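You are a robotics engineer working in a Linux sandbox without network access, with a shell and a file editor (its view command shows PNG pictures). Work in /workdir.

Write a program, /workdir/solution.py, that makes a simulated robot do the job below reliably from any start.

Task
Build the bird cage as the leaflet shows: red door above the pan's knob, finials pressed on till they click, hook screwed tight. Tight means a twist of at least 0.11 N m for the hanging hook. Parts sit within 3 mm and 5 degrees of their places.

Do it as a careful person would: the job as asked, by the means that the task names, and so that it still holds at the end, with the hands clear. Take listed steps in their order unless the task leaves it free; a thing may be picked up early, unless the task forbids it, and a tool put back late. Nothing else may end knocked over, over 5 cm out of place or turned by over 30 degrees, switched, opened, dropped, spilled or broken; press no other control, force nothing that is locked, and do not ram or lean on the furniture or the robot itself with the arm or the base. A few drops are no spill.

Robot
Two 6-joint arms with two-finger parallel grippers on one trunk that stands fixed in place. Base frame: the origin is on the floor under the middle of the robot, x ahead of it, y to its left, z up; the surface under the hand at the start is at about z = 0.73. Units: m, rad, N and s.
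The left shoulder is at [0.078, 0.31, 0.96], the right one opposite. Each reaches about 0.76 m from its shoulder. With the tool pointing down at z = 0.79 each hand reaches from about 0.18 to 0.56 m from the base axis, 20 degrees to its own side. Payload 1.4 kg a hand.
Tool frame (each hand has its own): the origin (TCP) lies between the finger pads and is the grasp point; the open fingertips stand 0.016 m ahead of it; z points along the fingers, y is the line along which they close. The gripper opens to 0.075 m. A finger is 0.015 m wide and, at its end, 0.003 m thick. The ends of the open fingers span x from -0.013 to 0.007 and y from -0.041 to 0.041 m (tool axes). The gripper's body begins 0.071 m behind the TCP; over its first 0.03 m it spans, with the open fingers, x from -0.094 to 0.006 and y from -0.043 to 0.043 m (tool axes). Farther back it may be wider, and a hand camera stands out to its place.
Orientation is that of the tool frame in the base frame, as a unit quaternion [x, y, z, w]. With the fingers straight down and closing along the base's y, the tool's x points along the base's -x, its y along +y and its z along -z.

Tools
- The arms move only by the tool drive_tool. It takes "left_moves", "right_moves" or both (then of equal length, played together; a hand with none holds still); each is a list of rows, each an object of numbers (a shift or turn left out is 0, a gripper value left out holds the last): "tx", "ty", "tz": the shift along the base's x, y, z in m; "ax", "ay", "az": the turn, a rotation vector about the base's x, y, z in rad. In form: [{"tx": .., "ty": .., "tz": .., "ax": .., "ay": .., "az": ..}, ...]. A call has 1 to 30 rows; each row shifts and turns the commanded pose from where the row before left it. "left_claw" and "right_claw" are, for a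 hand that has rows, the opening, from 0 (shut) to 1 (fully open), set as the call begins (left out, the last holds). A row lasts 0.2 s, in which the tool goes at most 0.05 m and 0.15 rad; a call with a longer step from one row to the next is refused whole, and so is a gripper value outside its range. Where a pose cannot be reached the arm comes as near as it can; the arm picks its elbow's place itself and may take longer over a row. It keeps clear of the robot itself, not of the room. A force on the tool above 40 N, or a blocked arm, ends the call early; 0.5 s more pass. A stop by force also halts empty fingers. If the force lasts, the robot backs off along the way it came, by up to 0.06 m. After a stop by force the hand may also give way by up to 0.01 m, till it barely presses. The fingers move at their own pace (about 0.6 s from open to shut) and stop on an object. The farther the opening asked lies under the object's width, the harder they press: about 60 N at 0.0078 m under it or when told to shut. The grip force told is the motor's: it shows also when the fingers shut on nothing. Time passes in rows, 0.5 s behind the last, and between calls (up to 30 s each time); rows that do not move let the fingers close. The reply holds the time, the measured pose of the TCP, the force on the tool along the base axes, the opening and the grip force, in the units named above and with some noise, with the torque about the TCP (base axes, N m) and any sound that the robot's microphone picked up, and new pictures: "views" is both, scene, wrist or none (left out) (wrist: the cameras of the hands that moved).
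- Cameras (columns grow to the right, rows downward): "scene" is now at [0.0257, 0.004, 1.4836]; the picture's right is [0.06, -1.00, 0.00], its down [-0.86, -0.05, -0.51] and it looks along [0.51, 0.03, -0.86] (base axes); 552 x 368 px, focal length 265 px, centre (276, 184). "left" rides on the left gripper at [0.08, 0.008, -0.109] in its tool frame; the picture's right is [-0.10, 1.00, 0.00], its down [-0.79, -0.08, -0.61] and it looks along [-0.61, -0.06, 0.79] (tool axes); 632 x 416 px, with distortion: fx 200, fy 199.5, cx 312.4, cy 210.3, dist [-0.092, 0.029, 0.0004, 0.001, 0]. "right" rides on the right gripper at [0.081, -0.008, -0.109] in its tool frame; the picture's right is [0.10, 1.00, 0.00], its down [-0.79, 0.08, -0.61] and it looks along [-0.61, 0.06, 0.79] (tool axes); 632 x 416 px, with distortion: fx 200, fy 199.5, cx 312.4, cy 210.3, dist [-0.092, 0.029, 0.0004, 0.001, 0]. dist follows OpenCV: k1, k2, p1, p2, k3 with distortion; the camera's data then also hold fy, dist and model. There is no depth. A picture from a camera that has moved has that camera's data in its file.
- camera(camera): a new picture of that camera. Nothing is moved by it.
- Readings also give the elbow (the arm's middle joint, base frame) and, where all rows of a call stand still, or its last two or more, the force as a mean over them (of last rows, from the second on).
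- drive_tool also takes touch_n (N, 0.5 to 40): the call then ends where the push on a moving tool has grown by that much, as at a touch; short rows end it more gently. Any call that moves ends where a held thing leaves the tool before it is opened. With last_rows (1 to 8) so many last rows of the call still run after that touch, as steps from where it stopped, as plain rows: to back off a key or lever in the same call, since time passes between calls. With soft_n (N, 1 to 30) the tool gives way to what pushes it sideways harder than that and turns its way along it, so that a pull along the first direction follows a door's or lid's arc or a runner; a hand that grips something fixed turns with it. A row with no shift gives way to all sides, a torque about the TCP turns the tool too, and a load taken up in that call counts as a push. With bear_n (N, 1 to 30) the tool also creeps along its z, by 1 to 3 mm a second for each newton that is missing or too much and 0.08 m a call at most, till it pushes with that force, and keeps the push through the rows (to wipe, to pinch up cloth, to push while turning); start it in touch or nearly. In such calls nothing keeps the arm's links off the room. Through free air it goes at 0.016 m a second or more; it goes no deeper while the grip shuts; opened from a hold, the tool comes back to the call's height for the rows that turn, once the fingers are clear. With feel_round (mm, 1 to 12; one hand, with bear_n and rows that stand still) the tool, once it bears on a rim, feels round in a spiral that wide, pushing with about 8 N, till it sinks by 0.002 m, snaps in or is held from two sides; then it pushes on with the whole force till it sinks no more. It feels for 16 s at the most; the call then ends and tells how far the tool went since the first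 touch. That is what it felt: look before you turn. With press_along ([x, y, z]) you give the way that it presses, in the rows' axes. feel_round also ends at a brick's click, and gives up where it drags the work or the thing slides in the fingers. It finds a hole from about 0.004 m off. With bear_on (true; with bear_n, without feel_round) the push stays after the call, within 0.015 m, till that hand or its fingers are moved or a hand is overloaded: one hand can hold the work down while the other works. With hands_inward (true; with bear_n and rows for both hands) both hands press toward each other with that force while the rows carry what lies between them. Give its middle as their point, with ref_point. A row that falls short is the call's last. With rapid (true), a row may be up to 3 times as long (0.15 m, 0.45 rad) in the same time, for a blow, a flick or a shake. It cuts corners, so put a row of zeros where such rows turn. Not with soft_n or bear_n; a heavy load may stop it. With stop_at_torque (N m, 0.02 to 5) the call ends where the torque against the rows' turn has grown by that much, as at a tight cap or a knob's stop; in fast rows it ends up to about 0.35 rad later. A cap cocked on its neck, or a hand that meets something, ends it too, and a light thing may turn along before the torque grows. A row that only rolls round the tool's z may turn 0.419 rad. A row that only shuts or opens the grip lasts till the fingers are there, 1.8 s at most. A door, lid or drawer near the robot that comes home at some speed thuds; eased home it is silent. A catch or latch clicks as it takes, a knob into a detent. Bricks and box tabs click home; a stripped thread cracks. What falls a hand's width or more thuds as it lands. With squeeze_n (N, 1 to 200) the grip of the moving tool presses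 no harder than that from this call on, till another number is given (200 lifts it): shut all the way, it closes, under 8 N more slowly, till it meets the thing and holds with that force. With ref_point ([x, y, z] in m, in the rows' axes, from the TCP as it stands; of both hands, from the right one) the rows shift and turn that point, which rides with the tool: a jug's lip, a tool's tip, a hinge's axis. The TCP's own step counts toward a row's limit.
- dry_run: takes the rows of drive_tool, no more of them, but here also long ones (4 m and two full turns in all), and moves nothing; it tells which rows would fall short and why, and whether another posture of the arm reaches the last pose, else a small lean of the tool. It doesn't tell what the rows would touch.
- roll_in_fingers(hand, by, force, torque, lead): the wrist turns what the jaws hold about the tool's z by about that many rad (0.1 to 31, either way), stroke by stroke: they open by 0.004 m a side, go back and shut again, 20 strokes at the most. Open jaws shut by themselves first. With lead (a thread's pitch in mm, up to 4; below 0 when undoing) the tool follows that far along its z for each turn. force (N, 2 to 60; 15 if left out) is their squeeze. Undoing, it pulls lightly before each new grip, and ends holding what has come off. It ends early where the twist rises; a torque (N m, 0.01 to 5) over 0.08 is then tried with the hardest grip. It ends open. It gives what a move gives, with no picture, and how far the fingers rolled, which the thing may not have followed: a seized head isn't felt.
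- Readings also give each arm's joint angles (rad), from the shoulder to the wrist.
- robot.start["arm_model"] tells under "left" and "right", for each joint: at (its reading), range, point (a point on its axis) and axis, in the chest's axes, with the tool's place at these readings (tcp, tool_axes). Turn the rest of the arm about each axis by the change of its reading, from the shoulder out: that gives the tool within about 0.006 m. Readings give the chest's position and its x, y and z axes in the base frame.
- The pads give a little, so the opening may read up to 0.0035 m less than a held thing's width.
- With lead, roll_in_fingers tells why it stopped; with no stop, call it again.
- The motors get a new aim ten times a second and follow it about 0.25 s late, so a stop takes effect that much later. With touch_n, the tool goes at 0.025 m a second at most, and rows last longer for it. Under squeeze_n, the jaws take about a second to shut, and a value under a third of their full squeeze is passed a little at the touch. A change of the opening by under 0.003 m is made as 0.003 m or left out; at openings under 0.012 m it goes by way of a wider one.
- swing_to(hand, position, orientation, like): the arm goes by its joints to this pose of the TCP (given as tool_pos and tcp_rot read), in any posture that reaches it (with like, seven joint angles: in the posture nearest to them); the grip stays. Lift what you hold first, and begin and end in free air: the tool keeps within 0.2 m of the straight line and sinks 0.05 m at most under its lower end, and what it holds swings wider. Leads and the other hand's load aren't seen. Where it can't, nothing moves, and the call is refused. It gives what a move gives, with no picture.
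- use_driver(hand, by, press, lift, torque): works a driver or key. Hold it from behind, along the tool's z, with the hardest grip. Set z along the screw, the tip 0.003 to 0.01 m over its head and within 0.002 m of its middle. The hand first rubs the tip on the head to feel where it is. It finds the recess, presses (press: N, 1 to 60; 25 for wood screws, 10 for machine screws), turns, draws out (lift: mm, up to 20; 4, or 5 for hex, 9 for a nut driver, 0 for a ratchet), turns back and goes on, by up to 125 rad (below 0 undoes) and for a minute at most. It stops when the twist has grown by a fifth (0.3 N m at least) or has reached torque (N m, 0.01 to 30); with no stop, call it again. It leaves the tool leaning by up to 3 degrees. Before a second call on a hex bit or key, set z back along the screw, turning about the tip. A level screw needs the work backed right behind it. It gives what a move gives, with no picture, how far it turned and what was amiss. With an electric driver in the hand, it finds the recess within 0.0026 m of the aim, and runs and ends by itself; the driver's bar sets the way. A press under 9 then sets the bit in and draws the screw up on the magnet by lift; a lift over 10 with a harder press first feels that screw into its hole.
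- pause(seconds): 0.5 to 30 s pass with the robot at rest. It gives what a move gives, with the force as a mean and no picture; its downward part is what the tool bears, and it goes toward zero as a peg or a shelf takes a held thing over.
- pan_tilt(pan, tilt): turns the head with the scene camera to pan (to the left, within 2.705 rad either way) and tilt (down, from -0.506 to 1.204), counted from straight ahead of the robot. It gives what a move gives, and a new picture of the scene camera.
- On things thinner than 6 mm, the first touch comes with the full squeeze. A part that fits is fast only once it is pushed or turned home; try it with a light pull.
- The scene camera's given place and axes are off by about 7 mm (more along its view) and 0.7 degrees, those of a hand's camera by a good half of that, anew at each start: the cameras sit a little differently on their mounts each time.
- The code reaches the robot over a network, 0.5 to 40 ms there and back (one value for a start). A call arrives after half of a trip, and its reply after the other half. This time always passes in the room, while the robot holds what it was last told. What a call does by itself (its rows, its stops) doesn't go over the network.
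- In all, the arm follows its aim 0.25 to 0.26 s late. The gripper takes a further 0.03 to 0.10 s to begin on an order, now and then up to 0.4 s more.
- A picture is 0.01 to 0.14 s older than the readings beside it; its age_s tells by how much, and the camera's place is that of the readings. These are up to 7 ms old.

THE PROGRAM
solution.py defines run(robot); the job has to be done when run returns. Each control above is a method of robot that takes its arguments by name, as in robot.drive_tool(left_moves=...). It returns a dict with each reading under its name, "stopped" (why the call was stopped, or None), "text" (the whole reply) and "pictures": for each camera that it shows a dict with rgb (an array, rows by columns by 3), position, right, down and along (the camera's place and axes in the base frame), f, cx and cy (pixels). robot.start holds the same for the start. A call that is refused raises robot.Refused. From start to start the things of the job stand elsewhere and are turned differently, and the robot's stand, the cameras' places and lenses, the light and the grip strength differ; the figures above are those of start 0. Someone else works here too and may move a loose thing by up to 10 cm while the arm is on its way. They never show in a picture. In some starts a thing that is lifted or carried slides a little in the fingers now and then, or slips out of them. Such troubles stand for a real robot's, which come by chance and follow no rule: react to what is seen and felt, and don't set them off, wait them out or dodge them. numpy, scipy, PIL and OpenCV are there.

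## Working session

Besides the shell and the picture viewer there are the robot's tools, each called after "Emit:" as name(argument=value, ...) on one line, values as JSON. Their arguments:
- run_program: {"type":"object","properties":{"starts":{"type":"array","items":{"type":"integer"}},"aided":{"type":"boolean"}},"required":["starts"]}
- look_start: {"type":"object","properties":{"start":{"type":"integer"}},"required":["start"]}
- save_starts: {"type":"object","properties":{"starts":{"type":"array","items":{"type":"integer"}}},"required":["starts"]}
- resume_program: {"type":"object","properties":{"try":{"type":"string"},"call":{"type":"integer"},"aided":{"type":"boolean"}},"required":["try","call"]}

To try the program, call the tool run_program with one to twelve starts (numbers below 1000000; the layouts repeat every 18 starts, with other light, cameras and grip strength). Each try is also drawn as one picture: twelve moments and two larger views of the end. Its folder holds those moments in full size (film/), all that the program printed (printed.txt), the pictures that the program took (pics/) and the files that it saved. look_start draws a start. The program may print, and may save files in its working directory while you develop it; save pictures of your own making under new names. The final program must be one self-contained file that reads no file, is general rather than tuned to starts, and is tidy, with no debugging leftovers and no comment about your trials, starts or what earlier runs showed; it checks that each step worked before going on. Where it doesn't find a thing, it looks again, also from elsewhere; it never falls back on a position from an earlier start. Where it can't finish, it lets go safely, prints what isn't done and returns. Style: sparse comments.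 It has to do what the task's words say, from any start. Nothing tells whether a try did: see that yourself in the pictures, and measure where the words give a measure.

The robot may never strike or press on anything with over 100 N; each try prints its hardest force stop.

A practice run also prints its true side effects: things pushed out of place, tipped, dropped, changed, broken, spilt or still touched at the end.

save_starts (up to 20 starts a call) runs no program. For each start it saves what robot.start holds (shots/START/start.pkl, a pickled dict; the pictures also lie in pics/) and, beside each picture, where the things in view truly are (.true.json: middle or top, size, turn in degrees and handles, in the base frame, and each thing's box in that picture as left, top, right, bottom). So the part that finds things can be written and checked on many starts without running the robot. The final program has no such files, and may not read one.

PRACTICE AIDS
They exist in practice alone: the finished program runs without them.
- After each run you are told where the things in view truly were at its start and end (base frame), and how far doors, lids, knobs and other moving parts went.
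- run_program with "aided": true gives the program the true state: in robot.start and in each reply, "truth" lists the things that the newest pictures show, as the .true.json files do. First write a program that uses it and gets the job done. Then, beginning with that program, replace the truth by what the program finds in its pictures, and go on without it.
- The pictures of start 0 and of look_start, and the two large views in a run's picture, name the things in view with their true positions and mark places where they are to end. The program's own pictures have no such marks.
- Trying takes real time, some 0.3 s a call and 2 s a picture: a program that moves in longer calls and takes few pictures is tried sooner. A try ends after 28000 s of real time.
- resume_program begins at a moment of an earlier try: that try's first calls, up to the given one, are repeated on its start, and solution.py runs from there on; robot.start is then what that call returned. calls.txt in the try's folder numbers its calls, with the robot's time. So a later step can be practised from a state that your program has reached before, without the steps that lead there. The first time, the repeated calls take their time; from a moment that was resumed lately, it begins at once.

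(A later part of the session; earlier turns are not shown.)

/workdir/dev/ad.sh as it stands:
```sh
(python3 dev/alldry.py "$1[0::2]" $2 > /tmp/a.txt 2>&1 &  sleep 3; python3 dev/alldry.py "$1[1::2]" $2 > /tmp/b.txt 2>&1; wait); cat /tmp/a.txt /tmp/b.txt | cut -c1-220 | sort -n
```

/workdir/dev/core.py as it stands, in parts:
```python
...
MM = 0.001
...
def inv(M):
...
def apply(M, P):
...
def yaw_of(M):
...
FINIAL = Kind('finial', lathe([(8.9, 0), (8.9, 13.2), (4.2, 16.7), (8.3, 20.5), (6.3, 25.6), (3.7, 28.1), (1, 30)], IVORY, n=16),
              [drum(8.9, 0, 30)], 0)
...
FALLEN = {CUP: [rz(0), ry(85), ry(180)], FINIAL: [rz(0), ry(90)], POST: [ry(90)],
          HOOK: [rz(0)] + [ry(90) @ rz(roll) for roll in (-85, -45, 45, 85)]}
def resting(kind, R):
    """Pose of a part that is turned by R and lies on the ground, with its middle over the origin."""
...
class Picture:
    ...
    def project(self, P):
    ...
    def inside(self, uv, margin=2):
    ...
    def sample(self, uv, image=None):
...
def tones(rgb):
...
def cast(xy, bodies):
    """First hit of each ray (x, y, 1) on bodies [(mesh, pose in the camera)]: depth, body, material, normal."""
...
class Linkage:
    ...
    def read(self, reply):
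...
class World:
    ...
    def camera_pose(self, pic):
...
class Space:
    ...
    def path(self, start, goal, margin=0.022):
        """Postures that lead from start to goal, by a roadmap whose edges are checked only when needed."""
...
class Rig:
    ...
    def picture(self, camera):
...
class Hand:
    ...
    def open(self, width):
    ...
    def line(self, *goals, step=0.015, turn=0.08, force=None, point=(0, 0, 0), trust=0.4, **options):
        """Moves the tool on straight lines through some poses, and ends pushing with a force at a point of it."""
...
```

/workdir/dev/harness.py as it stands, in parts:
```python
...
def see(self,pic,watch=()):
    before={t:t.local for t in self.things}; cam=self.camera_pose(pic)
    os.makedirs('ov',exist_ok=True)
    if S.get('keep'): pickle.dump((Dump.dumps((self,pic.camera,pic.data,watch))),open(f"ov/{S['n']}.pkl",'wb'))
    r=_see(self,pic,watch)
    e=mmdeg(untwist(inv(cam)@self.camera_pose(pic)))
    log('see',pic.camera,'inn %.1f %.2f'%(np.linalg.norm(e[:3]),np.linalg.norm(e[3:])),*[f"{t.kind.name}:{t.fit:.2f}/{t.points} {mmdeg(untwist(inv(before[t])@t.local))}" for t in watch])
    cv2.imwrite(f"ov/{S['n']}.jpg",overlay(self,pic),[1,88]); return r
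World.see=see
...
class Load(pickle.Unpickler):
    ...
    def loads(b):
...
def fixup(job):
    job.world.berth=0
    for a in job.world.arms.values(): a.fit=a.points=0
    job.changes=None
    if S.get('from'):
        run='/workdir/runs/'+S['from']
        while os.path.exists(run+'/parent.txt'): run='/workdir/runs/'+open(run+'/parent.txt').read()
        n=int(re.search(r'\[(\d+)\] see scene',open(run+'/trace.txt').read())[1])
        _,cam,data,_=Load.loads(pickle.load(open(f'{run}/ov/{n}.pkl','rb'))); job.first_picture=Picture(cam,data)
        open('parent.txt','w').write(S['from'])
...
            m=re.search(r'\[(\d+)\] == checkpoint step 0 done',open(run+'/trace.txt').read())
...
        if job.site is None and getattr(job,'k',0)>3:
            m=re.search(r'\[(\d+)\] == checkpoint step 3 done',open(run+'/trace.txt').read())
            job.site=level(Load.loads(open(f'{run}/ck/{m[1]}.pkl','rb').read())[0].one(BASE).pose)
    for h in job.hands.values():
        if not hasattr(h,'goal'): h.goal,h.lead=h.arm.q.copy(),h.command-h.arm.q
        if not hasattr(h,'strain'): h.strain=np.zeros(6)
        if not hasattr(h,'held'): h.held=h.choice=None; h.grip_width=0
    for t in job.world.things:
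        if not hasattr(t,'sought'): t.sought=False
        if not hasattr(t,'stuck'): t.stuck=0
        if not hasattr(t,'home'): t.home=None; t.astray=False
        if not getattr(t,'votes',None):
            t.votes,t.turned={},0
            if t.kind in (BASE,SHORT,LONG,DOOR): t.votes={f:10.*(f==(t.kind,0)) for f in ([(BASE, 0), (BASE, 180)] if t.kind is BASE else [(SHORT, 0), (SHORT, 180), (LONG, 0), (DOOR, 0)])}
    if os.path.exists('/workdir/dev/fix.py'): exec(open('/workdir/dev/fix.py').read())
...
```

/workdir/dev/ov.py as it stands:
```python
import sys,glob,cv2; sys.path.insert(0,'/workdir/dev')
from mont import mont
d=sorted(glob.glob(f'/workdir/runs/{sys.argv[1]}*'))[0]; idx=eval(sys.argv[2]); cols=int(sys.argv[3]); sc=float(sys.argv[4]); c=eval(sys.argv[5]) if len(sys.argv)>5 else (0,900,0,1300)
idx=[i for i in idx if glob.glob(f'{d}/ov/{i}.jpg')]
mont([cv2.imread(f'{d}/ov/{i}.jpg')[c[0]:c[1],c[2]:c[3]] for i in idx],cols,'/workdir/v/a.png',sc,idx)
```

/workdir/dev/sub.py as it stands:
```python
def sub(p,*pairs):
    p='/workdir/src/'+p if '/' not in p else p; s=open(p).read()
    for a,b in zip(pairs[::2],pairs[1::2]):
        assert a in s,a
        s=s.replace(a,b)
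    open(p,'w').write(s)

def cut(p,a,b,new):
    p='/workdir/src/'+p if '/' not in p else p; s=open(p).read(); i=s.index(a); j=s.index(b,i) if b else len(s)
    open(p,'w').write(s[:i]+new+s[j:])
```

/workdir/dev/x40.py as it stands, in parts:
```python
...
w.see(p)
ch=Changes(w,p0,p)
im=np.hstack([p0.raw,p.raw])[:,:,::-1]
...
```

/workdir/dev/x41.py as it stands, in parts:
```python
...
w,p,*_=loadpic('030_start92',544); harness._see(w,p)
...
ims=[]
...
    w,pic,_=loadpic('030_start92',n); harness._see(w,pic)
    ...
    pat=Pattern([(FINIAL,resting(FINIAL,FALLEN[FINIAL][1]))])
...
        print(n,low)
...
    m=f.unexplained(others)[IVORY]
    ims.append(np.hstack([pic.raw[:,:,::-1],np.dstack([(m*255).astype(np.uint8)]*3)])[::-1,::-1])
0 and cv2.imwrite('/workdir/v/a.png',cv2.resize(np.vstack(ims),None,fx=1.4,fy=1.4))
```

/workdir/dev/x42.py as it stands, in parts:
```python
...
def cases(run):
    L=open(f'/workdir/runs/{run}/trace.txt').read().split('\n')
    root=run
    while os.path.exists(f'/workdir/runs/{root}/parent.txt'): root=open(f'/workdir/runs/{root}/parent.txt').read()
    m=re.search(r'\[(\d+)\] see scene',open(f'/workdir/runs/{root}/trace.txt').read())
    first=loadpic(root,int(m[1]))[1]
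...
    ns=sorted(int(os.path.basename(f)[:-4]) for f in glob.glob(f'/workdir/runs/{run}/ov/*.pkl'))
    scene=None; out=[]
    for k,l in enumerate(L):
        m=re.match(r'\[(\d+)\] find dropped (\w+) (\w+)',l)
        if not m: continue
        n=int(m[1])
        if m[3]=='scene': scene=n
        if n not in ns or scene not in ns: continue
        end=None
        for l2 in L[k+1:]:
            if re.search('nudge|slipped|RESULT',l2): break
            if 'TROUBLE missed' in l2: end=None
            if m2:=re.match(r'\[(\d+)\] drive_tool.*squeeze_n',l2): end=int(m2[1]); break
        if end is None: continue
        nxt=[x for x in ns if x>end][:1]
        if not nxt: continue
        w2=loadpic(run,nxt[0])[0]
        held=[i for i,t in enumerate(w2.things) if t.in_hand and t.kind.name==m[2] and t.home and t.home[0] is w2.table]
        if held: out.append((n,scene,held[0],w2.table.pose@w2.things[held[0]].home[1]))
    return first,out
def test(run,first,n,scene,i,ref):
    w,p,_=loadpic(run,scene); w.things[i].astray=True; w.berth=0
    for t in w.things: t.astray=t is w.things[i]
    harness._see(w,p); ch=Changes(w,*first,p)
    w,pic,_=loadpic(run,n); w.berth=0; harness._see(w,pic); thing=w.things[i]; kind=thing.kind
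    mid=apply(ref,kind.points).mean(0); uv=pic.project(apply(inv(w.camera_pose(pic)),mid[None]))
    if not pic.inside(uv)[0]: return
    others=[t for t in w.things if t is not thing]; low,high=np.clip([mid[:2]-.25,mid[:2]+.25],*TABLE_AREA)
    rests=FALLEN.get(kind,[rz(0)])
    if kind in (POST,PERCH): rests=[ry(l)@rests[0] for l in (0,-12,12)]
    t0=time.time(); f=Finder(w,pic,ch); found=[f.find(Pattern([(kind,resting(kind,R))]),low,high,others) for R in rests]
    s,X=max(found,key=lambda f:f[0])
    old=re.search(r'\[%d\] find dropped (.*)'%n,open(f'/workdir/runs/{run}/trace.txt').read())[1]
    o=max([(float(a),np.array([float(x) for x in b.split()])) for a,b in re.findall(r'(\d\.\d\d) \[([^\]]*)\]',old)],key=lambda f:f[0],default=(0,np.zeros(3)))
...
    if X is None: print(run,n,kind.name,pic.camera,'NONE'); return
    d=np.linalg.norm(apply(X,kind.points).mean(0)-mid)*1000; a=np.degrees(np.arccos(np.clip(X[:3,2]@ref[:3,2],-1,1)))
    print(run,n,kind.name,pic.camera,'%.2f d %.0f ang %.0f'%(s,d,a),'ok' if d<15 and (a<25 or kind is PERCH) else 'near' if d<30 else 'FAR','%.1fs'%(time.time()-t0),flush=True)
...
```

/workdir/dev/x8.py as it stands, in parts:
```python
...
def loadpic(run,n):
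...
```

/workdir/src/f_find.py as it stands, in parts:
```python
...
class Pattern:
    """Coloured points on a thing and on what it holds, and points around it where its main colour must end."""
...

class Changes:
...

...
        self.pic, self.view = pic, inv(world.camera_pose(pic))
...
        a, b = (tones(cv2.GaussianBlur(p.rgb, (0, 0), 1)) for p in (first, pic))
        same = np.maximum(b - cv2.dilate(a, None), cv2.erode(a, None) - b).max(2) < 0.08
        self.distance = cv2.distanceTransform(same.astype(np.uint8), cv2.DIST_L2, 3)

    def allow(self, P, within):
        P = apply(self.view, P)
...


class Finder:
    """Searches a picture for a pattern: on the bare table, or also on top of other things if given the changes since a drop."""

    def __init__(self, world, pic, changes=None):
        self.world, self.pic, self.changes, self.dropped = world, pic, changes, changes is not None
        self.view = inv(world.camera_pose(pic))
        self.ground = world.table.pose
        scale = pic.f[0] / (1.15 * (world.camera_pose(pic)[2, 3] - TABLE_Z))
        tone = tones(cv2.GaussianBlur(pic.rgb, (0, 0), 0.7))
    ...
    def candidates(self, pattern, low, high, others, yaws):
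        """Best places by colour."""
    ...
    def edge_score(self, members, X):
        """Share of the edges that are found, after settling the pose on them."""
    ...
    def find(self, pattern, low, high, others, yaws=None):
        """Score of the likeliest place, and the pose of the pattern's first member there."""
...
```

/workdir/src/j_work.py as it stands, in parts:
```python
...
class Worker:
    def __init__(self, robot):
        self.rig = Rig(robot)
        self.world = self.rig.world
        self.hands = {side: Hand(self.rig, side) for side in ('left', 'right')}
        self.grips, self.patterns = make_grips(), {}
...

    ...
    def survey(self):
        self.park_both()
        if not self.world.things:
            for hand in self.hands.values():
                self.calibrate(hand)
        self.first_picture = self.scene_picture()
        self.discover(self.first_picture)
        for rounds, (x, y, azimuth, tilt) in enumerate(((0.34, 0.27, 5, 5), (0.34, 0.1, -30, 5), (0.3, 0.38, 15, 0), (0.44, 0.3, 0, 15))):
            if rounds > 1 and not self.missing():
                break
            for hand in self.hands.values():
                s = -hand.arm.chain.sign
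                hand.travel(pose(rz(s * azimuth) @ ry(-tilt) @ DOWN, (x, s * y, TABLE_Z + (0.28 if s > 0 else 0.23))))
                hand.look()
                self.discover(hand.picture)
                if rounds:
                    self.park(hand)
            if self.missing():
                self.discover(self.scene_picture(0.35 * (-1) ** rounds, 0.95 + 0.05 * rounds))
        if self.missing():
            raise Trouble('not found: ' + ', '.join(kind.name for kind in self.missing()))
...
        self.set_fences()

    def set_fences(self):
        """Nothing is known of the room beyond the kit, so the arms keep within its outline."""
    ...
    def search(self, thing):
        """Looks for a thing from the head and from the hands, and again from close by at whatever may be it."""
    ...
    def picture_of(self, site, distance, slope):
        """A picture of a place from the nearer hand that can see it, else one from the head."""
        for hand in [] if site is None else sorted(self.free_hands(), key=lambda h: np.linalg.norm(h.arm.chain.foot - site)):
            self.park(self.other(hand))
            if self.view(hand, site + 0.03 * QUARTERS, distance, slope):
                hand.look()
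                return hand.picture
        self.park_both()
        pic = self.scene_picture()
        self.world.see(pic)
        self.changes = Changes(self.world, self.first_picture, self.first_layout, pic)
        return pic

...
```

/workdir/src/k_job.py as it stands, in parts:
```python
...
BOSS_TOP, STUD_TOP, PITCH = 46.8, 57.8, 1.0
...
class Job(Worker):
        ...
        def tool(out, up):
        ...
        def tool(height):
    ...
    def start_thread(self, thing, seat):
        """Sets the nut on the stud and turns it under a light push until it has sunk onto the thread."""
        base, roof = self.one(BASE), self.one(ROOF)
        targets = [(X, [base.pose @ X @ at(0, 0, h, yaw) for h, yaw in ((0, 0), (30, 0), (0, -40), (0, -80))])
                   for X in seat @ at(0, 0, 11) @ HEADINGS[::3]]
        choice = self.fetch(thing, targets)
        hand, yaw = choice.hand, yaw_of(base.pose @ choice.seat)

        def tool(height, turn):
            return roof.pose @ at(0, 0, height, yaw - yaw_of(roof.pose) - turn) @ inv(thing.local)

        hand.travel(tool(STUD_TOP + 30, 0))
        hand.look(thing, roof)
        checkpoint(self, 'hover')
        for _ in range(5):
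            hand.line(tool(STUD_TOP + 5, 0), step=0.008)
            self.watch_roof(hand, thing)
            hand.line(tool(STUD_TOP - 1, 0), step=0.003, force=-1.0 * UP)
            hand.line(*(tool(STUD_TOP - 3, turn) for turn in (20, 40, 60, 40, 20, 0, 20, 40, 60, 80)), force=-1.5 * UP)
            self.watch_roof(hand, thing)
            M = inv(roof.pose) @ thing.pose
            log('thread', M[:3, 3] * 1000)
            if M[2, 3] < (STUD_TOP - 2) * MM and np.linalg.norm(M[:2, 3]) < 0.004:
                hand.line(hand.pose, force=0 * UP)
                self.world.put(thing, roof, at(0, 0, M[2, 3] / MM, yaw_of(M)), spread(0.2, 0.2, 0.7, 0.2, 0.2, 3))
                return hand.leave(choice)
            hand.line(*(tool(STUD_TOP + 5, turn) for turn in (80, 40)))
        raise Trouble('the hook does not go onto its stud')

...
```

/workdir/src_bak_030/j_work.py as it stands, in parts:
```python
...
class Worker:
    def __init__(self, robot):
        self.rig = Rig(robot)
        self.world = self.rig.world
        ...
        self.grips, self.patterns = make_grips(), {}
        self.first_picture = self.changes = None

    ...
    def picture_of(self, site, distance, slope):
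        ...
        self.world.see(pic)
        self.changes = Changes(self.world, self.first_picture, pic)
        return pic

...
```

```bash
cd /workdir && python3 - <<'E'
import sys; sys.path.insert(0,'dev')
from sub import *
cut('f_find.py','class Changes:','class Finder:','''class Changes:
    """Where a lost part can be: not where the head sees the same background as in its first picture."""

    def __init__(self, world, first, first_layout, pic):
        self.pic, self.view = pic, inv(world.camera_pose(pic))
        self.bodies = [(kind.mesh, self.view @ X) for kind, X in first_layout + [(t.kind, t.pose) for t in world.things if not t.astray]]
        a, b = (tones(cv2.GaussianBlur(p.rgb, (0, 0), 1)) for p in (first, pic))
        same = np.maximum(b - cv2.dilate(a, None), cv2.erode(a, None) - b).max(2) < 0.08
        self.distance = cv2.distanceTransform(same.astype(np.uint8), cv2.DIST_L2, 3)

    def allow(self, P, within):
        P = apply(self.view, P)
        uv, covered = self.pic.project(P), cast(P[:, :2] / P[:, 2:], self.bodies)[1] >= 0
        return covered | ~self.pic.inside(uv) | (self.pic.sample(uv, self.distance) < within * self.pic.f[0] / P[:, 2])


''')
sub('j_work.py','self.first_picture = self.changes = None','self.first_picture = self.first_layout = self.changes = None',
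'''        self.set_fences()
''','''        self.first_layout = [(t.kind, t.pose) for t in self.world.things]
        self.set_fences()
''','Changes(self.world, self.first_picture, pic)','Changes(self.world, self.first_picture, self.first_layout, pic)')
sub('dev/harness.py',"""        if job.site is None and""","""        if getattr(job,'first_layout',None) is None:
            m=re.search(r'\\[(\\d+)\\] == checkpoint step 0 done',open(run+'/trace.txt').read())
            job.first_layout=[(t.kind,t.pose) for t in Load.loads(open(f'{run}/ck/{m[1]}.pkl','rb').read())[0].world.things]
        if job.site is None and""")
sub('dev/x42.py',"    first=loadpic(root,int(m[1]))[1]\n","""    first=loadpic(root,int(m[1]))[1]
    for x in sorted(int(os.path.basename(f)[:-4]) for f in glob.glob(f'/workdir/runs/{root}/ov/*.pkl')):
        w=loadpic(root,x)[0]
        if w.fences: break
    first=(first,[(t.kind,t.pose) for t in w.things])
""","ch=Changes(w,first,p)","ch=Changes(w,*first,p)",
"""    s,X=max(found,key=lambda f:f[0])
""","""    s,X=max(found,key=lambda f:f[0])
    old=re.search(r'\\[%d\\] find dropped (.*)'%n,open(f'/workdir/runs/{run}/trace.txt').read())[1]
    o=max([(float(a),np.array([float(x) for x in b.split()])) for a,b in re.findall(r'(\\d\\.\\d\\d) \\[([^\\]]*)\\]',old)],key=lambda f:f[0],default=(0,np.zeros(3)))
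    run=run+' (old %.2f %3.0f)'%(o[0],np.linalg.norm(o[1]-ref[:3,3]*1000))
""")
sub('dev/x41.py',"ch=Changes(w,p0,p)","ch=Changes(w,p0,[(t.kind,t.pose) for t in loadpic('029_start92',27)[0].things],p)","for low,high in (((0.26,-0.5),(0.78,0.05)),((0.38,-0.16),(0.5,-0.09))):","for low,high in (((0.26,-0.5),(0.78,0.05)),):",
"""        for c,X in f.candidates(pat,np.array(low),np.array(high),others,None):
            e,Y=f.edge_score(pat.members,X); print('  %.2f %.2f'%(c,e),Y[:3,3]*1000,round(yaw_of(Y)))""","""        for R in FALLEN[FINIAL]:
            s,X=f.find(Pattern([(FINIAL,resting(FINIAL,R))]),np.array(low),np.array(high),others); print(round(s,2),None if X is None else X[:3,3]*1000)""","for n in (548,552):","for n in (544,546,548,552):")
sub('dev/x41.py',"cv2.imwrite(","0 and cv2.imwrite(")
E
python3 dev/build.py; ls runs/029_start92/ov | sort -n | head -24 | tr '\n' ' '; export OMP_NUM_THREADS=1; python3 dev/x41.py
(timeout 500 python3 dev/x42.py "025_start60 025_start61 025_start62 025_start63 025_start64 025_start65 026_start79 026_start82 029_start88" > /tmp/a.txt 2>&1 & timeout 500 python3 dev/x42.py "025_start66 025_start67 025_start68 025_start69 025_start70 025_start71 026_start83 027_start82 028_start79 029_start94" > /tmp/b.txt 2>&1; wait); cat /tmp/a.txt /tmp/b.txt | grep "FAR\|NONE\| pan \| 0.[0-5][0-9] d" ; cat /tmp/a.txt /tmp/b.txt | grep -c " ok "
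```

```text
8.jpg 8.pkl 14.jpg 14.pkl 15.jpg 15.pkl 17.jpg 17.pkl 19.jpg 19.pkl 21.jpg 21.pkl 24.jpg 24.pkl 28.jpg 28.pkl 30.jpg 30.pkl 32.jpg 32.pkl 36.jpg 36.pkl 38.jpg 38.pkl 025_start61 (old 0.72   1) 18 pan scene 0.70 d 2 ang 2 ok 1.1s
025_start62 (old 0.92  30) 340 finial scene 0.97 d 31 ang 90 FAR 2.6s
025_start62 (old 0.68 224) 342 finial right 0.97 d 31 ang 91 FAR 2.4s
025_start62 (old 0.80   1) 344 finial right 0.98 d 31 ang 90 FAR 2.6s
025_start64 (old 0.62  38) 412 finial right 0.69 d 169 ang 41 FAR 2.3s
025_start64 (old 0.49 262) 417 finial left 0.50 d 100 ang 57 FAR 1.8s
025_start64 (old 0.72 235) 446 finial left 0.65 d 252 ang 90 FAR 2.7s
025_start64 (old 0.68 451) 449 finial right 0.71 d 244 ang 89 FAR 2.2s
025_start64 (old 0.54 471) 452 finial left 0.56 d 1 ang 0 ok 2.4s
025_start65 (old 0.73   2) 34 pan scene 0.73 d 2 ang 1 ok 1.4s
025_start65 (old 0.84  81) 211 cup scene 0.85 d 81 ang 0 FAR 4.0s
025_start65 (old 0.63 136) 250 post scene 0.65 d 68 ang 166 FAR 3.7s
025_start65 (old 0.80   3) 252 post right 0.59 d 51 ang 11 FAR 5.9s
025_start65 (old 0.68  16) 458 hook scene 0.74 d 34 ang 153 FAR 5.4s
025_start65 (old 0.80  20) 485 hook scene 0.81 d 31 ang 177 FAR 5.9s
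025_start66 (old 0.83   9) 434 hook scene 0.84 d 37 ang 114 FAR 3.9s
025_start69 (old 0.78   1) 156 cup right 0.85 d 129 ang 5 FAR 4.8s
025_start69 (old 0.81  59) 174 cup scene 0.80 d 70 ang 97 FAR 4.4s
025_start69 (old 0.80  77) 205 cup scene 0.83 d 71 ang 180 FAR 3.7s
025_start69 (old 0.49 391) 474 finial scene 0.70 d 132 ang 90 FAR 1.9s
025_start70 (old 0.85   0) 525 finial right 0.83 d 298 ang 89 FAR 2.8s
026_start83 (old 0.74   4) 38 pan scene 0.75 d 4 ang 1 ok 1.0s
026_start83 (old 0.86   1) 40 pan left 0.85 d 1 ang 1 ok 3.6s
029_start94 (old 0.79 228) 702 hook scene 0.46 d 12 ang 52 near 5.6s
029_start94 (old 0.72 184) 703 hook scene 0.46 d 15 ang 32 near 5.3s
029_start94 (old 0.76 230) 707 hook scene 0.47 d 25 ang 117 near 5.6s
029_start94 (old 0.59   4) 709 hook left 0.58 d 6 ang 22 ok 8.4s
160Traceback (most recent call last):
  File "/workdir/dev/x41.py", line 5, in <module>
    ch=Changes(w,p0,[(t.kind,t.pose) for t in loadpic('029_start92',27)[0].things],p)
                                              ~~~~~~~^^^^^^^^^^^^^^^^^^
  File "/workdir/dev/x8.py", line 4, in loadpic
    w,cam,data,watch=Load.loads(pickle.load(open(f'/workdir/runs/{run}/ov/{n}.pkl','rb'))); return w,Picture(cam,data),watch
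                                            ~~~~^^^^^^^^^^^^^^^^^^^^^^^^^^^^^^^^^^^^^^^^
FileNotFoundError: [Errno 2] No such file or directory: '/workdir/runs/029_start92/ov/27.pkl'
```

```bash
cd /workdir && sed -i "s/loadpic('029_start92',27)/loadpic('029_start92',28)/" dev/x41.py && export OMP_NUM_THREADS=1 && python3 dev/x41.py; grep -n "find dropped\|TROUBLE\|expect\|\] fit " runs/029_start94/trace.txt | sed -n '/hook/,$p' | cut -c1-200 | tail -60
```

```text
544 (0.26, -0.5)
0.16 [269.3  48.4 729.6]
0.0 None
546 (0.26, -0.5)
0.0 None
0.0 None
548 (0.26, -0.5)
0.57 [ 439.6 -133.7  728.1]
0.75 [ 431.  -131.8  737.3]
552 (0.26, -0.5)
0.66 [475.2  -2.4 773.8]
0.84 [ 431.3 -133.2  737.9]
885:[607] fit hook right 0.09 tilt 30 [ 0.   0.  10.5] 29.999999999999996
888:[609] expect hook 62 0.92
891:[611] expect hook 69 0.88
897:[616] TROUBLE the hook slipped out
903:[618] find dropped hook scene 0.58 [ 547.3 -380.3  725.4] t1 r-71 | 0.61 [ 533.  -370.5  745.7] t92 r-85 | 0.69 [ 539.7 -374.7  738.6] t91 r-45 | 0.65 [ 537.9 -375.1  738.6] t91 r45 | 0.55 [ 691.4
908:[620] find dropped hook right 0.86 [ 552.4 -386.3  725.8] t2 r-59 | 0.70 [ 542.  -384.2  737.9] t90 r-87 | 0.71 [ 541.8 -382.3  738.7] t92 r-44 | 0.74 [ 540.7 -383.7  738.9] t92 r47 | 0.71 [ 541.5
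911:[621] TROUBLE no grip takes the hook to its place
927:[632] find dropped hook scene 0.39 [ 554.6 -330.3  725.2] t1 r142 | 0.78 [ 547.7 -323.3  738.1] t91 r-86 | 0.86 [ 545.8 -322.3  738.1] t91 r-45 | 0.79 [ 543.6 -324.7  738.1] t91 r45 | 0.72 [ 547.2
932:[634] find dropped hook right 0.87 [ 557.1 -333.1  725.8] t2 r162 | 0.62 [ 546.2 -331.7  739.1] t92 r-85 | 0.67 [ 546.6 -334.   739.4] t93 r-44 | 0.67 [ 547.1 -330.2  738.3] t90 r44 | 0.61 [ 547.2
934:[634] fit hook right 0.09 tilt 30 [ 0.   0.  10.5] 150.0
937:[636] expect hook 58 0.49
940:[638] expect hook 59 0.57
966:[660] TROUBLE the hook has come off its stud
971:[662] find dropped hook scene 0.51 [321.4 148.3 728.5] t1 r-84 | 0.51 [314.2 146.7 741.4] t91 r-85 | 0.45 [315.2 143.2 741.2] t91 r-44 | 0.49 [315.2 148.4 741.5] t91 r44 | 0.50 [330.3 145.5 740.9]
975:[664] find dropped hook left 0.56 [322.2 151.2 728.1] t2 r73 | 0.57 [334.8 148.  741.4] t90 r-86 | 0.53 [334.  153.8 740.4] t88 r-45 | 0.73 [333.9 149.5 741.5] t90 r45 | 0.57 [333.4 145.5 741.3] t
978:[666] find dropped hook left 0.59 [321.4 150.4 728. ] t1 r-42 | 0.65 [330.6 153.8 740.4] t88 r-85 | 0.63 [317.3 146.9 742.6] t93 r-45 | 0.81 [333.2 149.1 741.7] t91 r46 | 0.59 [332.7 146.  741.5] 
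992:[676] find dropped hook scene 0.61 [319.  164.  728.4] t1 r-112 | 0.67 [328.2 159.5 741.1] t90 r-84 | 0.58 [313.4 158.1 741.6] t91 r-44 | 0.60 [314.5 167.9 741.6] t91 r45 | 0.66 [328.6 160.5 741.1
996:[678] find dropped hook left 0.54 [324.3 163.  729. ] t2 r31 | 0.66 [329.6 164.8 743. ] t93 r-86 | 0.62 [317.1 175.7 741.3] t91 r-45 | 0.74 [331.  164.3 741.9] t91 r47 | 0.76 [330.3 164.2 744. ] t
1009:[687] find dropped hook scene 0.66 [331.  176.8 728.4] t1 r-116 | 0.71 [326.4 169.9 741.5] t91 r-84 | 0.64 [322.6 172.9 741.3] t91 r-45 | 0.67 [323.  175.7 741.5] t91 r45 | 0.75 [342.  172.5 740.
1013:[689] find dropped hook left 0.56 [337.  171.8 729.1] t3 r146 | 0.64 [340.7 173.8 742.3] t92 r-85 | 0.65 [340.3 174.7 743.4] t95 r-44 | 0.67 [342.4 175.6 741.9] t91 r46 | 0.73 [341.4 172.9 741.8]
1015:[689] fit hook left -0.1 tilt 60 [0. 0. 9.] 27.49282855914871
1018:[691] expect hook 71 0.59
1021:[693] expect hook 73 0.46
1029:[700] TROUBLE the hook slipped out
1034:[702] find dropped hook scene 0.63 [355.2 587.8 728.2] t1 r-104 | 0.47 [345.7 579.4 740.9] t90 r-84 | 0.67 [342.9 579.1 741.4] t91 r-44 | 0.79 [338.7 622.6 740.9] t90 r45 | 0.73 [366.7 579.8 740.
1038:[703] find dropped hook scene 0.64 [355.  593.1 728.1] t1 r7 | 0.71 [329.9 593.4 741. ] t91 r-85 | 0.71 [346.2 578.7 741.2] t91 r-45 | 0.65 [332.8 587.5 741.3] t91 r46 | 0.72 [347.8 578.8 741.4] 
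1042:[705] find dropped hook left 0.60 [376.5 609.2 727.7] t0 r-133 | 0.66 [332.1 622.4 740.6] t90 r-85 | 0.68 [382.2 603.9 740. ] t88 r-45 | 0.66 [328.8 605.2 742.2] t93 r44 | 0.63 [329.9 604.8 741.3
1046:[707] find dropped hook scene 0.60 [359.1 586.4 728.3] t1 r-86 | 0.73 [329.5 608.5 741.1] t91 r-85 | 0.70 [348.9 576.8 741.2] t90 r-45 | 0.76 [342.2 624.9 740.8] t90 r45 | 0.72 [329.3 611.  741.2
1050:[709] find dropped hook left 0.48 [388.5 409.6 728.7] t2 r-143 | 0.56 [394.6 399.1 742.2] t91 r-84 | 0.59 [395.5 404.9 740.9] t89 r-44 | 0.57 [389.1 396.1 743.1] t94 r46 | 0.56 [390.2 396.5 743.9
1053:[711] find dropped hook left 0.55 [388.1 409.4 727.8] t2 r180 | 0.67 [393.7 401.5 739.2] t89 r-85 | 0.64 [392.4 401.5 740.5] t90 r-44 | 0.69 [393.8 402.4 738.9] t88 r46 | 0.66 [392.1 399.5 742.6]
1056:[712] fit hook left -0.21 tilt 60 [0. 0. 9.] 71.66508392544951
1059:[714] expect hook 60 0.45
1062:[716] expect hook 71 0.48
1079:[731] find dropped hook scene 0.36 [429.5 264.5 727.2] t1 r-169 | 0.67 [422.1 269.8 739.9] t90 r-85 | 0.78 [419.4 264.  740.4] t91 r-45 | 0.76 [420.1 256.4 740.2] t91 r46 | 0.31 [435.7 262.1 739.
1083:[733] find dropped hook left 0.92 [431.8 267.7 726.8] t1 r172 | 0.66 [420.7 265.6 740.5] t92 r-84 | 0.71 [420.6 266.9 740.3] t92 r-44 | 0.69 [420.9 271.1 740.7] t92 r45 | 0.66 [421.  272.1 741.3]
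1085:[733] fit hook left 0.09 tilt 30 [ 0.   0.  10.5] -149.99999999999997
1088:[735] expect hook 50 0.71
1091:[737] expect hook 59 0.77
```

```bash
cd /workdir && sed -n '934,967p' runs/029_start94/trace.txt | cut -c1-210; python3 dev/ov.py 029_start94 "$(ls runs/029_start94/ov | grep jpg | sed 's/.jpg//' | sort -n | awk '$1>=642 && $1<=660' | tail -6 | paste -sd, | sed 's/^/[/;s/$/]/')" 3 0.5
```

```text
[634] fit hook right 0.09 tilt 30 [ 0.   0.  10.5] 150.0
[635] drive_tool r 8 {'right_claw': 0.61} t 978.7 F [0.8, 0.4, 0.4] w 46.0
[636] see right inn 1.4 0.27 hook:0.49/58 [0.3 0.2 0.  0.  0.  1.1]
[636] expect hook 58 0.49
[637] drive_tool r 3  t 980.0 F [-1.3, 0.4, 0.2] w 46.0
[638] see right inn 0.4 0.04 hook:0.57/59 [ 0.9  2.4  0.8  0.  -0.1  3. ]
[638] expect hook 59 0.57
[639] drive_tool r 5  t 981.7 F [-1.1, 0.5, 0.2] w 46.0
[640] drive_tool r 1 {'squeeze_n': 200, 'right_claw': 0.0} t 982.6 F [-0.2, -0.7, -0.1] w 24.6
[641] drive_tool r 6  t 984.4 F [0.0, 0.3, -0.5] w 24.6
[642] see right inn 0.1 0.03 hook:0.48/59 [ 0.6 -0.5  0.5  0.2  0.1 -0.1]
[643] drive_tool r 24  t 990.3 F [0.4, 0.4, 0.0] w 24.6
[644] see right inn 1.1 0.07 hook:0.44/58 [ 0.2 -0.1  0.3  0.2  0.3  0.2] roof:0.96/223 [ 0. -0. -0. -0.  0.  0.]
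[644] == checkpoint hover real 1386
[645] drive_tool r 5  t 992.5 F [1.5, 1.6, -0.8] w 24.6
[646] see right inn 0.4 0.08 hook:0.44/56 [ 0.2 -0.1  0.1  0.1  0.2  0.4] roof:0.96/238 [ 0. -0. -0.  0.  0.  0.]
[647] drive_tool r 4  t 994.5 F [0.3, 0.1, -0.8] w 24.6
[648] drive_tool r 30  t 1001.1 F [0.9, -0.2, 2.4] w 24.6
[649] drive_tool r 21  t 1005.8 F [-1.4, -0.4, 0.9] w 24.6
[650] see right inn 0.6 0.11 hook:0.57/57 [ 0.4 -0.3  0.3  0.1  0.1  0.3] roof:0.94/298 [ 0.  -0.1 -0.  -0.  -0.   0. ]
[650] thread [ 2.5  0.  55.6]
[651] drive_tool r 2  t 1007.1 F [-1.0, 0.0, -1.1] w 24.6
[652] drive_tool r 1 {'right_claw': 0.61} t 1008.1 F [0.4, -1.0, -0.4] w 45.6
[653] drive_tool r 6  t 1009.8 F [-0.4, -1.1, -0.6] w 45.6 heard: thud
[654] drive_tool r 16  t 1013.6 F [-0.3, -0.2, 0.4] w 45.6
[655] drive_tool l 14 {'left_claw': 0.61} t 1017.0 F [-0.1, -0.4, -0.1] w 46.0
[656] see left inn 0.5 0.11 roof:0.90/210 [ 0. -0.  0.  0.  0.  0.]
[657] drive_tool l 6  t 1019.0 F [0.7, 0.3, 1.0] w 46.0
[658] see left inn 0.2 0.05 roof:0.94/247 [-0.  0.  0. -0. -0.  0.]
[659] drive_tool l 5  t 1020.8 F [-0.4, 0.0, -0.2] w 46.0
[660] see left inn 0.1 0.04 roof:0.93/263 [-0.  0.  0.  0. -0.  0.]
[660] screw [-0.   0.  55.4] 101 0.12323881082269512 False
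[660] TROUBLE the hook has come off its stud
[660] == checkpoint trouble real 1447
```

View /workdir/v/a.png

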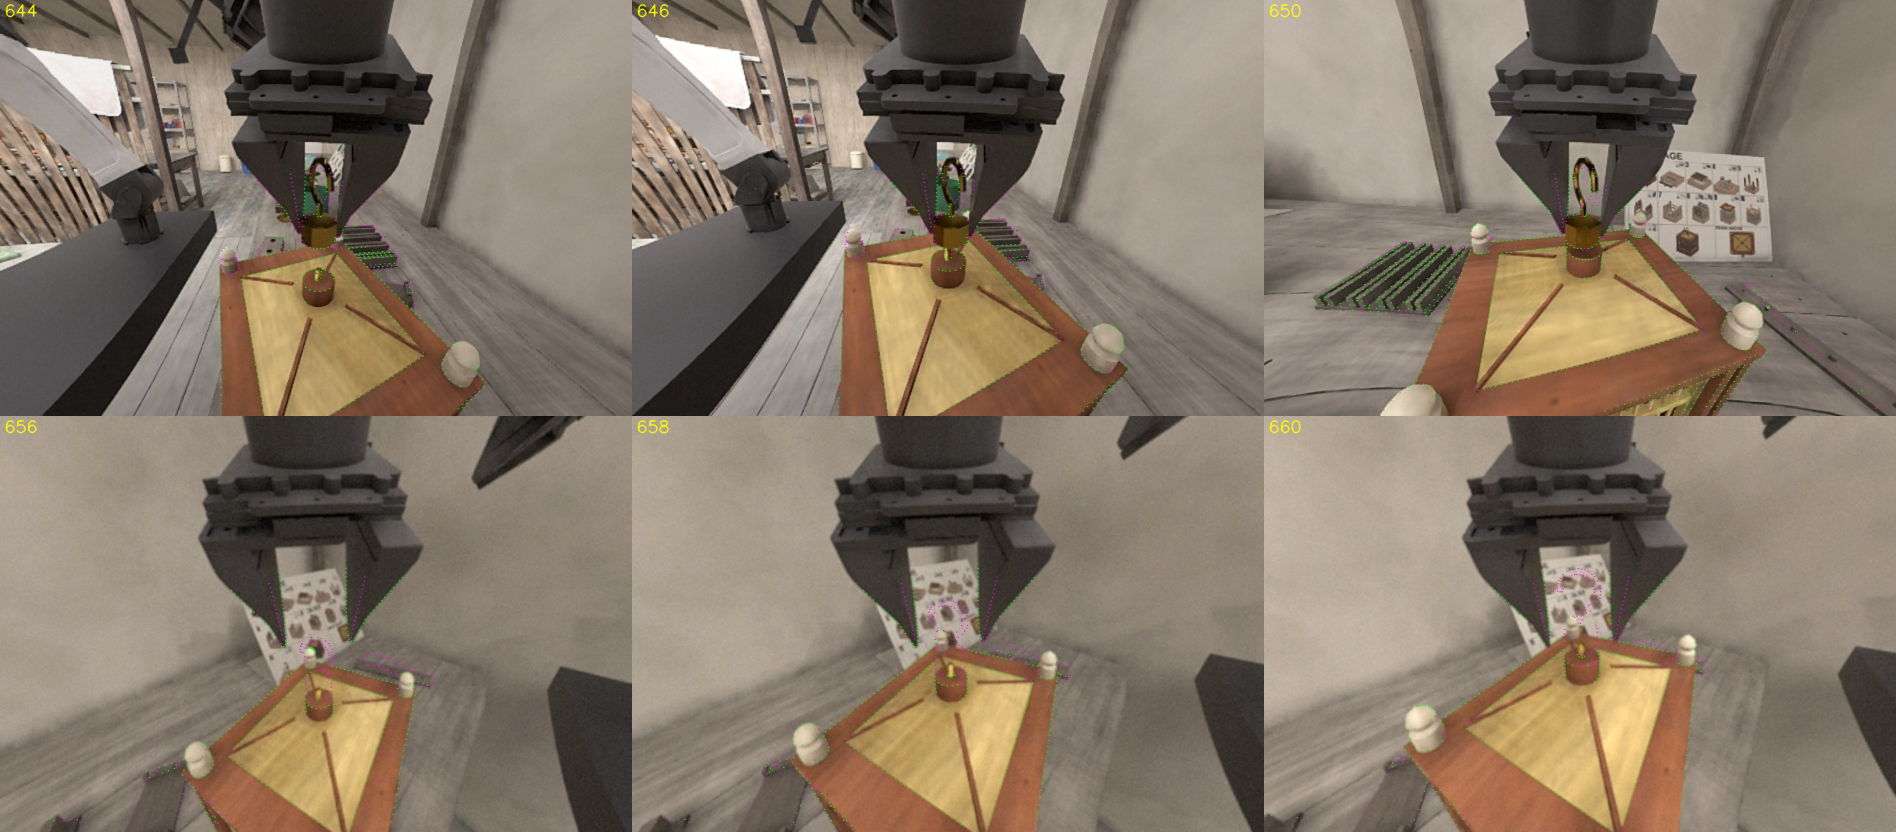

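```bash
cd /workdir && grep -h "\] thread " runs/02[3469]*/trace.txt | cut -d' ' -f3- | tr '\n' ' '; echo; for r in runs/029_start8[45689] runs/029_start9[035]; do grep "\] screw " $r/trace.txt | head -4 | cut -d' ' -f3-9 | sed 's/0\.[0-9]\{6,\}//' | tr '\n' '|'; echo; done; sed -n '/def line/,/def look/p' src/h_hand.py
```

```text
[ 0.5 -0.2 53.2] [ 0.4  0.3 53.5] [ 0.9  0.1 53.5] [ 0.7  0.5 53.5] [ 1.   0.9 53.3] [-0.   0.9 53.3] [ 0.6  0.1 53.4] [ 0.3 -1.6 57.9] [ 0.2 -0.5 53.1] [ 0.6  0.7 53.5] [ 1.3 -0.4 54.8] [ 0.6  0.2 53.2] [ 0.4 -0.1 53.2] [ 1.   0.3 53.8] [ 0.2  0.2 53.5] [ 1.4  0.4 53.4] [ 0.5  0.1 53.3] [ 0.1 -1.4 52.8] [-1.  -1.8 52. ] [ 5.5 -1.1 59. ] [ 0.8  0.8 53.9] [ 0.5  0.5 54.3] [ 0.2 -1.1 52.8] [ 0.7 -1.3 58.4] [ 0.3  1.4 53.6] [ 0.3  0.6 53.4] [ 2.5  0.  55.6] [ 0.3 -0.6 53.3] [ 0.2 -0.2 53.2] 
[-0.  0. 53.] -110  False|[ 0.  -0.  52.9] -154|[ 0.  -0.  52.5] 49|[ 0.  -0.1 52.1] -105 |
[ 0. -0. 53.] -109  False|[ 0.  -0.1 52.7] 100 |[ 0.  -0.1 52.2] -64 |[ 0.  -0.1 51.7] 131 |
[-0.1 -0.  52.5] -124  False|[-0.1 -0.  52.4] 166  False|[-0.1 -0.1 52. ] 21  False|[-0.1 -0.1 52. ] -14  False|
[ 0.1 -0.  53.7] -123 |[ 0.1 -0.1 53.1] 118  False|[ 0.1 -0.2 52.6] -22  False|[ 0.1 -0.2 52.2] -61  False|
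[ 0.  -0.1 52.7] -124 |[ 0.1 -0.  52.4] 121 |[ 0.1  0.  51.9] -24|[ 0.1  0.  51.8] -60|
[ 0.  -0.  53.1] -124|[ 0.1 -0.  52.7] 122 |[ 0.1 -0.  52.1] -29 |[ 0.1  0.  51.7] -180|
[ 0. -0. 53.] -140  False|[ 0.1  0.  52.6] 110|[ 0.1  0.  52.1] -39|[ 0.1  0.  51.8] 170|
[ 0.  -0.  53.2] -109|[ 0.  -0.  52.7] 117|[ 0.1  0.  52.3] -43|[ 0.1 -0.  51.8] 156 |
    def line(self, *goals, step=0.015, turn=0.08, force=None, point=(0, 0, 0), trust=0.4, **options):
        """Moves the tool on straight lines through some poses, and ends pushing with a force at a point of it."""
        Q = []
        for A, B in zip((self.aimed,) + goals, goals):
            count = steps_between(A, B, step, min(turn, 10 * step))
            Q += [self.arm.aim(between(A, B, (k + 1) / count)) for k in range(count)]
        if joint_room(np.array(Q)).min() < -0.005:
            raise Trouble(f'out of reach for the {self.side} hand')
        if force is None:
            return self.follow(Q, trust=trust, **options)
        return self.follow(Q, trust=0, push=self.arm.chain.torques(Q[-1], force, point), **options)

    def look(self, *watch):
```

```bash
cd /workdir && sed -n '/^class Hand/,/def line/p' src/h_hand.py; grep -n "^ROOF\|^BASE\|^HOOK" -A3 src/b_parts.py | cut -c1-200 | head -30
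```

```text
class Hand:
    def __init__(self, rig, side):
        self.rig, self.side, self.world = rig, side, rig.world
        self.arm = self.world.arms[side]
        self.goal, self.lead, self.strain = self.arm.q.copy(), np.zeros(6), np.zeros(6)
        self.force, self.torque = np.zeros((2, 3))
        self.picture = self.held = self.choice = None
        self.grip_width = 0.0

    @property
    def pose(self):
        return self.arm.pose

    @property
    def aimed(self):
        return self.arm.chain.tool(self.arm.true_joints(self.goal))

    def drive(self, rows, width=None, **options):
        """Plays rows; True if they ran to their end."""
        if width is not None:
            options[self.side + '_claw'] = float(np.clip(width / OPEN_WIDTH, 0, 1))
        for k in range(0, len(rows), 30):
            reply = self.rig.call('drive_tool', **{self.side + '_moves': rows[k:k + 30]}, views='none', **options)
            self.force, self.torque = (np.array(reply[self.side + key]) for key in ('_force', '_torque'))
            if self.held and self.arm.width < min(self.grip_width, self.choice.grips.width) - 0.003:
                self.lose()
            if 'would meet' in reply['text']:
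                self.goal, self.world.berth = self.arm.q.copy(), self.world.berth + 0.012
                raise Trouble(f'the {self.side} arm came too near the robot')
            if reply['stopped'] or 'out of reach' in reply['text']:
                return False
        return True

    def shut(self, squeeze=200):
        self.drive([row()], width=0, squeeze_n=squeeze)
        self.grip_width = self.arm.width

    def open(self, width):
        self.held, self.arm.load = None, 0.0
        self.drive([row()], width=width)

    def lose(self):
        thing, self.goal, self.strain = self.held, self.arm.q.copy(), np.zeros(6)
        self.world.attach(thing, self.world.table)
        thing.astray = True
        self.leave(self.choice)
        raise Trouble(f'the {thing.kind.name} slipped out')

    def leave(self, choice):
        """Opens the fingers and draws them away from a part."""
        self.open(choice.grips.opening)
        away = self.pose[:3, :3] @ choice.pose[:3, :3].T @ choice.away
        for distance in (0.045, 0.03, 0.015):
            with suppress(Trouble):
                return self.line(moved(self.pose, distance * away), step=0.01)

    def follow(self, Q, pauses=(), trust=1.0, push=None, **options):
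        """Goes through postures, each a row apart. The command leads each joint by its friction.

        'trust' is the share of the remaining error that is put down to the arm and not to a touch.
        'push' are joint torques to build up on the way."""
        goal, lead, command, rows = self.goal, self.lead, self.goal + self.lead + self.strain, []
        strain = np.zeros(6) if push is None else push / STIFFNESS
        Q = list(Q) + [Q[-1]] * int(np.abs(strain - self.strain).max() / 0.03 + 1 - len(Q))
        for k, (q, bent) in enumerate(zip(Q, np.linspace(self.strain, strain, len(Q) + 1)[1:])):
            goal, lead = q, np.clip(lead + 4 * (q - goal), -DEADBAND, DEADBAND)
            before, command = command, goal + lead + bent
            rows += [row_between(*self.arm.chain.tool([before, command]))] + [row()] * (k in pauses)
        done = self.drive(rows + [row()], **options)
        self.goal, self.lead, self.strain = goal + (trust if done else 1) * (self.arm.q - goal), lead, strain * done
        return done

    def go(self, goal, width=None, skip=()):
        """Travels to a posture along a clear path."""
        space = Space(self.world, self.arm, max(self.arm.width, width or 0), skip)
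        corners = space.path(self.arm.q, goal) if joint_room(goal) > 0 else None
        if corners is None:
            raise Trouble(f'no clear way for the {self.side} hand')
        Q, pauses = [], []
        for a, b in zip([self.goal] + corners, corners):
            fine = self.arm.chain.tool(np.linspace(a, b, 9))
            count = max(np.abs(b - a).max() / 0.16, np.linalg.norm(np.diff(fine[:, :3, 3], axis=0), axis=1).max() * 8 / 0.036,
                        max(np.linalg.norm(rotvec(A[:3, :3].T @ B[:3, :3])) for A, B in zip(fine, fine[1:])) * 8 / 0.12)
            Q += list(np.linspace(a, b, int(count) + 2)[1:])
            pauses.append(len(Q) - 1)
        if not self.follow(Q, pauses, width=width):
            raise Trouble(f'the {self.side} hand was stopped on its way')
        self.doubt_grip()

    def doubt_grip(self, times=1):
        """Allows for a held part having crept between the pads."""
        if self.held:
            self.world.shake(self.held, times * spread(0.8, 0, 0.8, 0, 1.5, 0), inv(self.held.local))

    def travel(self, T, **options):
        self.go(self.arm.aim(T), **options)

    def line(self, *goals, step=0.015, turn=0.08, force=None, point=(0, 0, 0), trust=0.4, **options):
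126:BASE, PAN, GRATE, CUP, POST, ROOF, HOOK = (make() for make in (make_base, make_pan, make_grate, make_cup, make_post, make_roof, make_hook))
127-SHORT, DOOR, LONG = make_short(), make_door(), make_panel('plain panel', 83.5, 11, 12.3)
128-PERCH = Kind('perch', placed(lathe([(4.9, -86), (4.9, 86)], BEECH, n=16), ry(90)), [(-86, 86, -4.9, 4.9, -4.9, 4.9)], 2)
129-FINIAL = Kind('finial', lathe([(8.9, 0), (8.9, 13.2), (4.2, 16.7), (8.3, 20.5), (6.3, 25.6), (3.7, 28.1), (1, 30)], IVORY, n=16),
```

```bash
cd /workdir && python3 - <<'E'
import sys; sys.path.insert(0,'dev')
from sub import *
sub('k_job.py',"if M[2, 3] < (STUD_TOP - 2) * MM and np.linalg.norm(M[:2, 3]) < 0.004:","if M[2, 3] < (STUD_TOP - 2.8) * MM and np.linalg.norm(M[:2, 3]) < 0.003:",
"hand.line(*(tool(STUD_TOP + 5, turn) for turn in (80, 40)))","hand.line(*(tool(M[2, 3] / MM, turn) for turn in (60, 40, 20, 0)))")
E
python3 dev/build.py; echo "dict()" > dev/cfg.txt; export OMP_NUM_THREADS=1; bash dev/ad.sh "[0,2,7,13]"; python3 dev/final.py /workdir/solution.py; python3 -c "
import solution; print('ok')"; wc solution.py; grep -n "log(\|checkpoint\|open(\|tell(" solution.py | head; tail -22 solution.py
```

```text
0 ok 19s base [410.  50.] -82 ease 0.42 [(np.float64(0.3), np.float64(0.3), np.float64(0.3))] slides 6 picks 20  told 2 relays 1 low []
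2 ok 24s base [390.  -0.] -83 ease 0.43 [(np.float64(0.42), np.float64(0.42), np.float64(0.42))] slides 16 picks 20 early told 2 relays 1 low []
7 ok 19s base [380. -50.] -90 ease 0.44 [(np.float64(0.42), np.float64(0.42), np.float64(0.42))] slides 10 picks 20 early told 2 relays 1 low []
13 ok 20s base [370. 100.] -75 ease 0.35 [(np.float64(0.15), np.float64(0.15), np.float64(0.15))] slides 5 picks 20 early told 2 relays 1 low [('finial', -0.26)]
unused: ['run']
lines 2906 over 130: 46 over 120: 101 max 152
ok
  2906  18131 146066 solution.py
409:# log(R/G), log(G/B), log brightness against the table: means, then spreads
441:        tone = np.log(px[:, :2] / px[:, 1:])
476:    c = np.log(np.maximum(rgb, 0) + 0.04)
477:    return np.stack([c[..., 0] - c[..., 1], c[..., 1] - c[..., 2], np.log(np.maximum(rgb.mean(-1), 0) + 0.04)], -1)
1156:            scores.append(np.exp(np.log(value @ (groups / groups.sum(0)) + 0.03) @ groups.mean(0)))
1515:    def open(self, width):
1528:        self.open(choice.grips.opening)
1726:                score = rough[target, index] + 0.15 * np.log(np.minimum(both, 0.012) / 0.012).sum()
2832:            hand.open(choice.grips.opening)
2892:                hand.open(OPEN_WIDTH)
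            with suppress(Trouble):
                if hand.held:
                    self.put_back(hand)
            with suppress(Trouble):
                if hand.held:
                    hand.line(moved(hand.pose, (TABLE_Z - hand.held.pose[2, 3]) * UP), step=0.005, touch_n=3)
            with suppress(Trouble):
                hand.open(OPEN_WIDTH)
                self.park(hand)


def run(robot):
    job = Job(robot)
    steps = list(job.steps())
    for k, (_, step) in enumerate(steps):
        try:
            job.attempt(step)
        except Exception as trouble:
            job.give_up()
            print(f'Stopped: {trouble}. Not done: ' + ', '.join(name for name, _ in steps[k:]))
            return
    print('The bird cage is built.')
```

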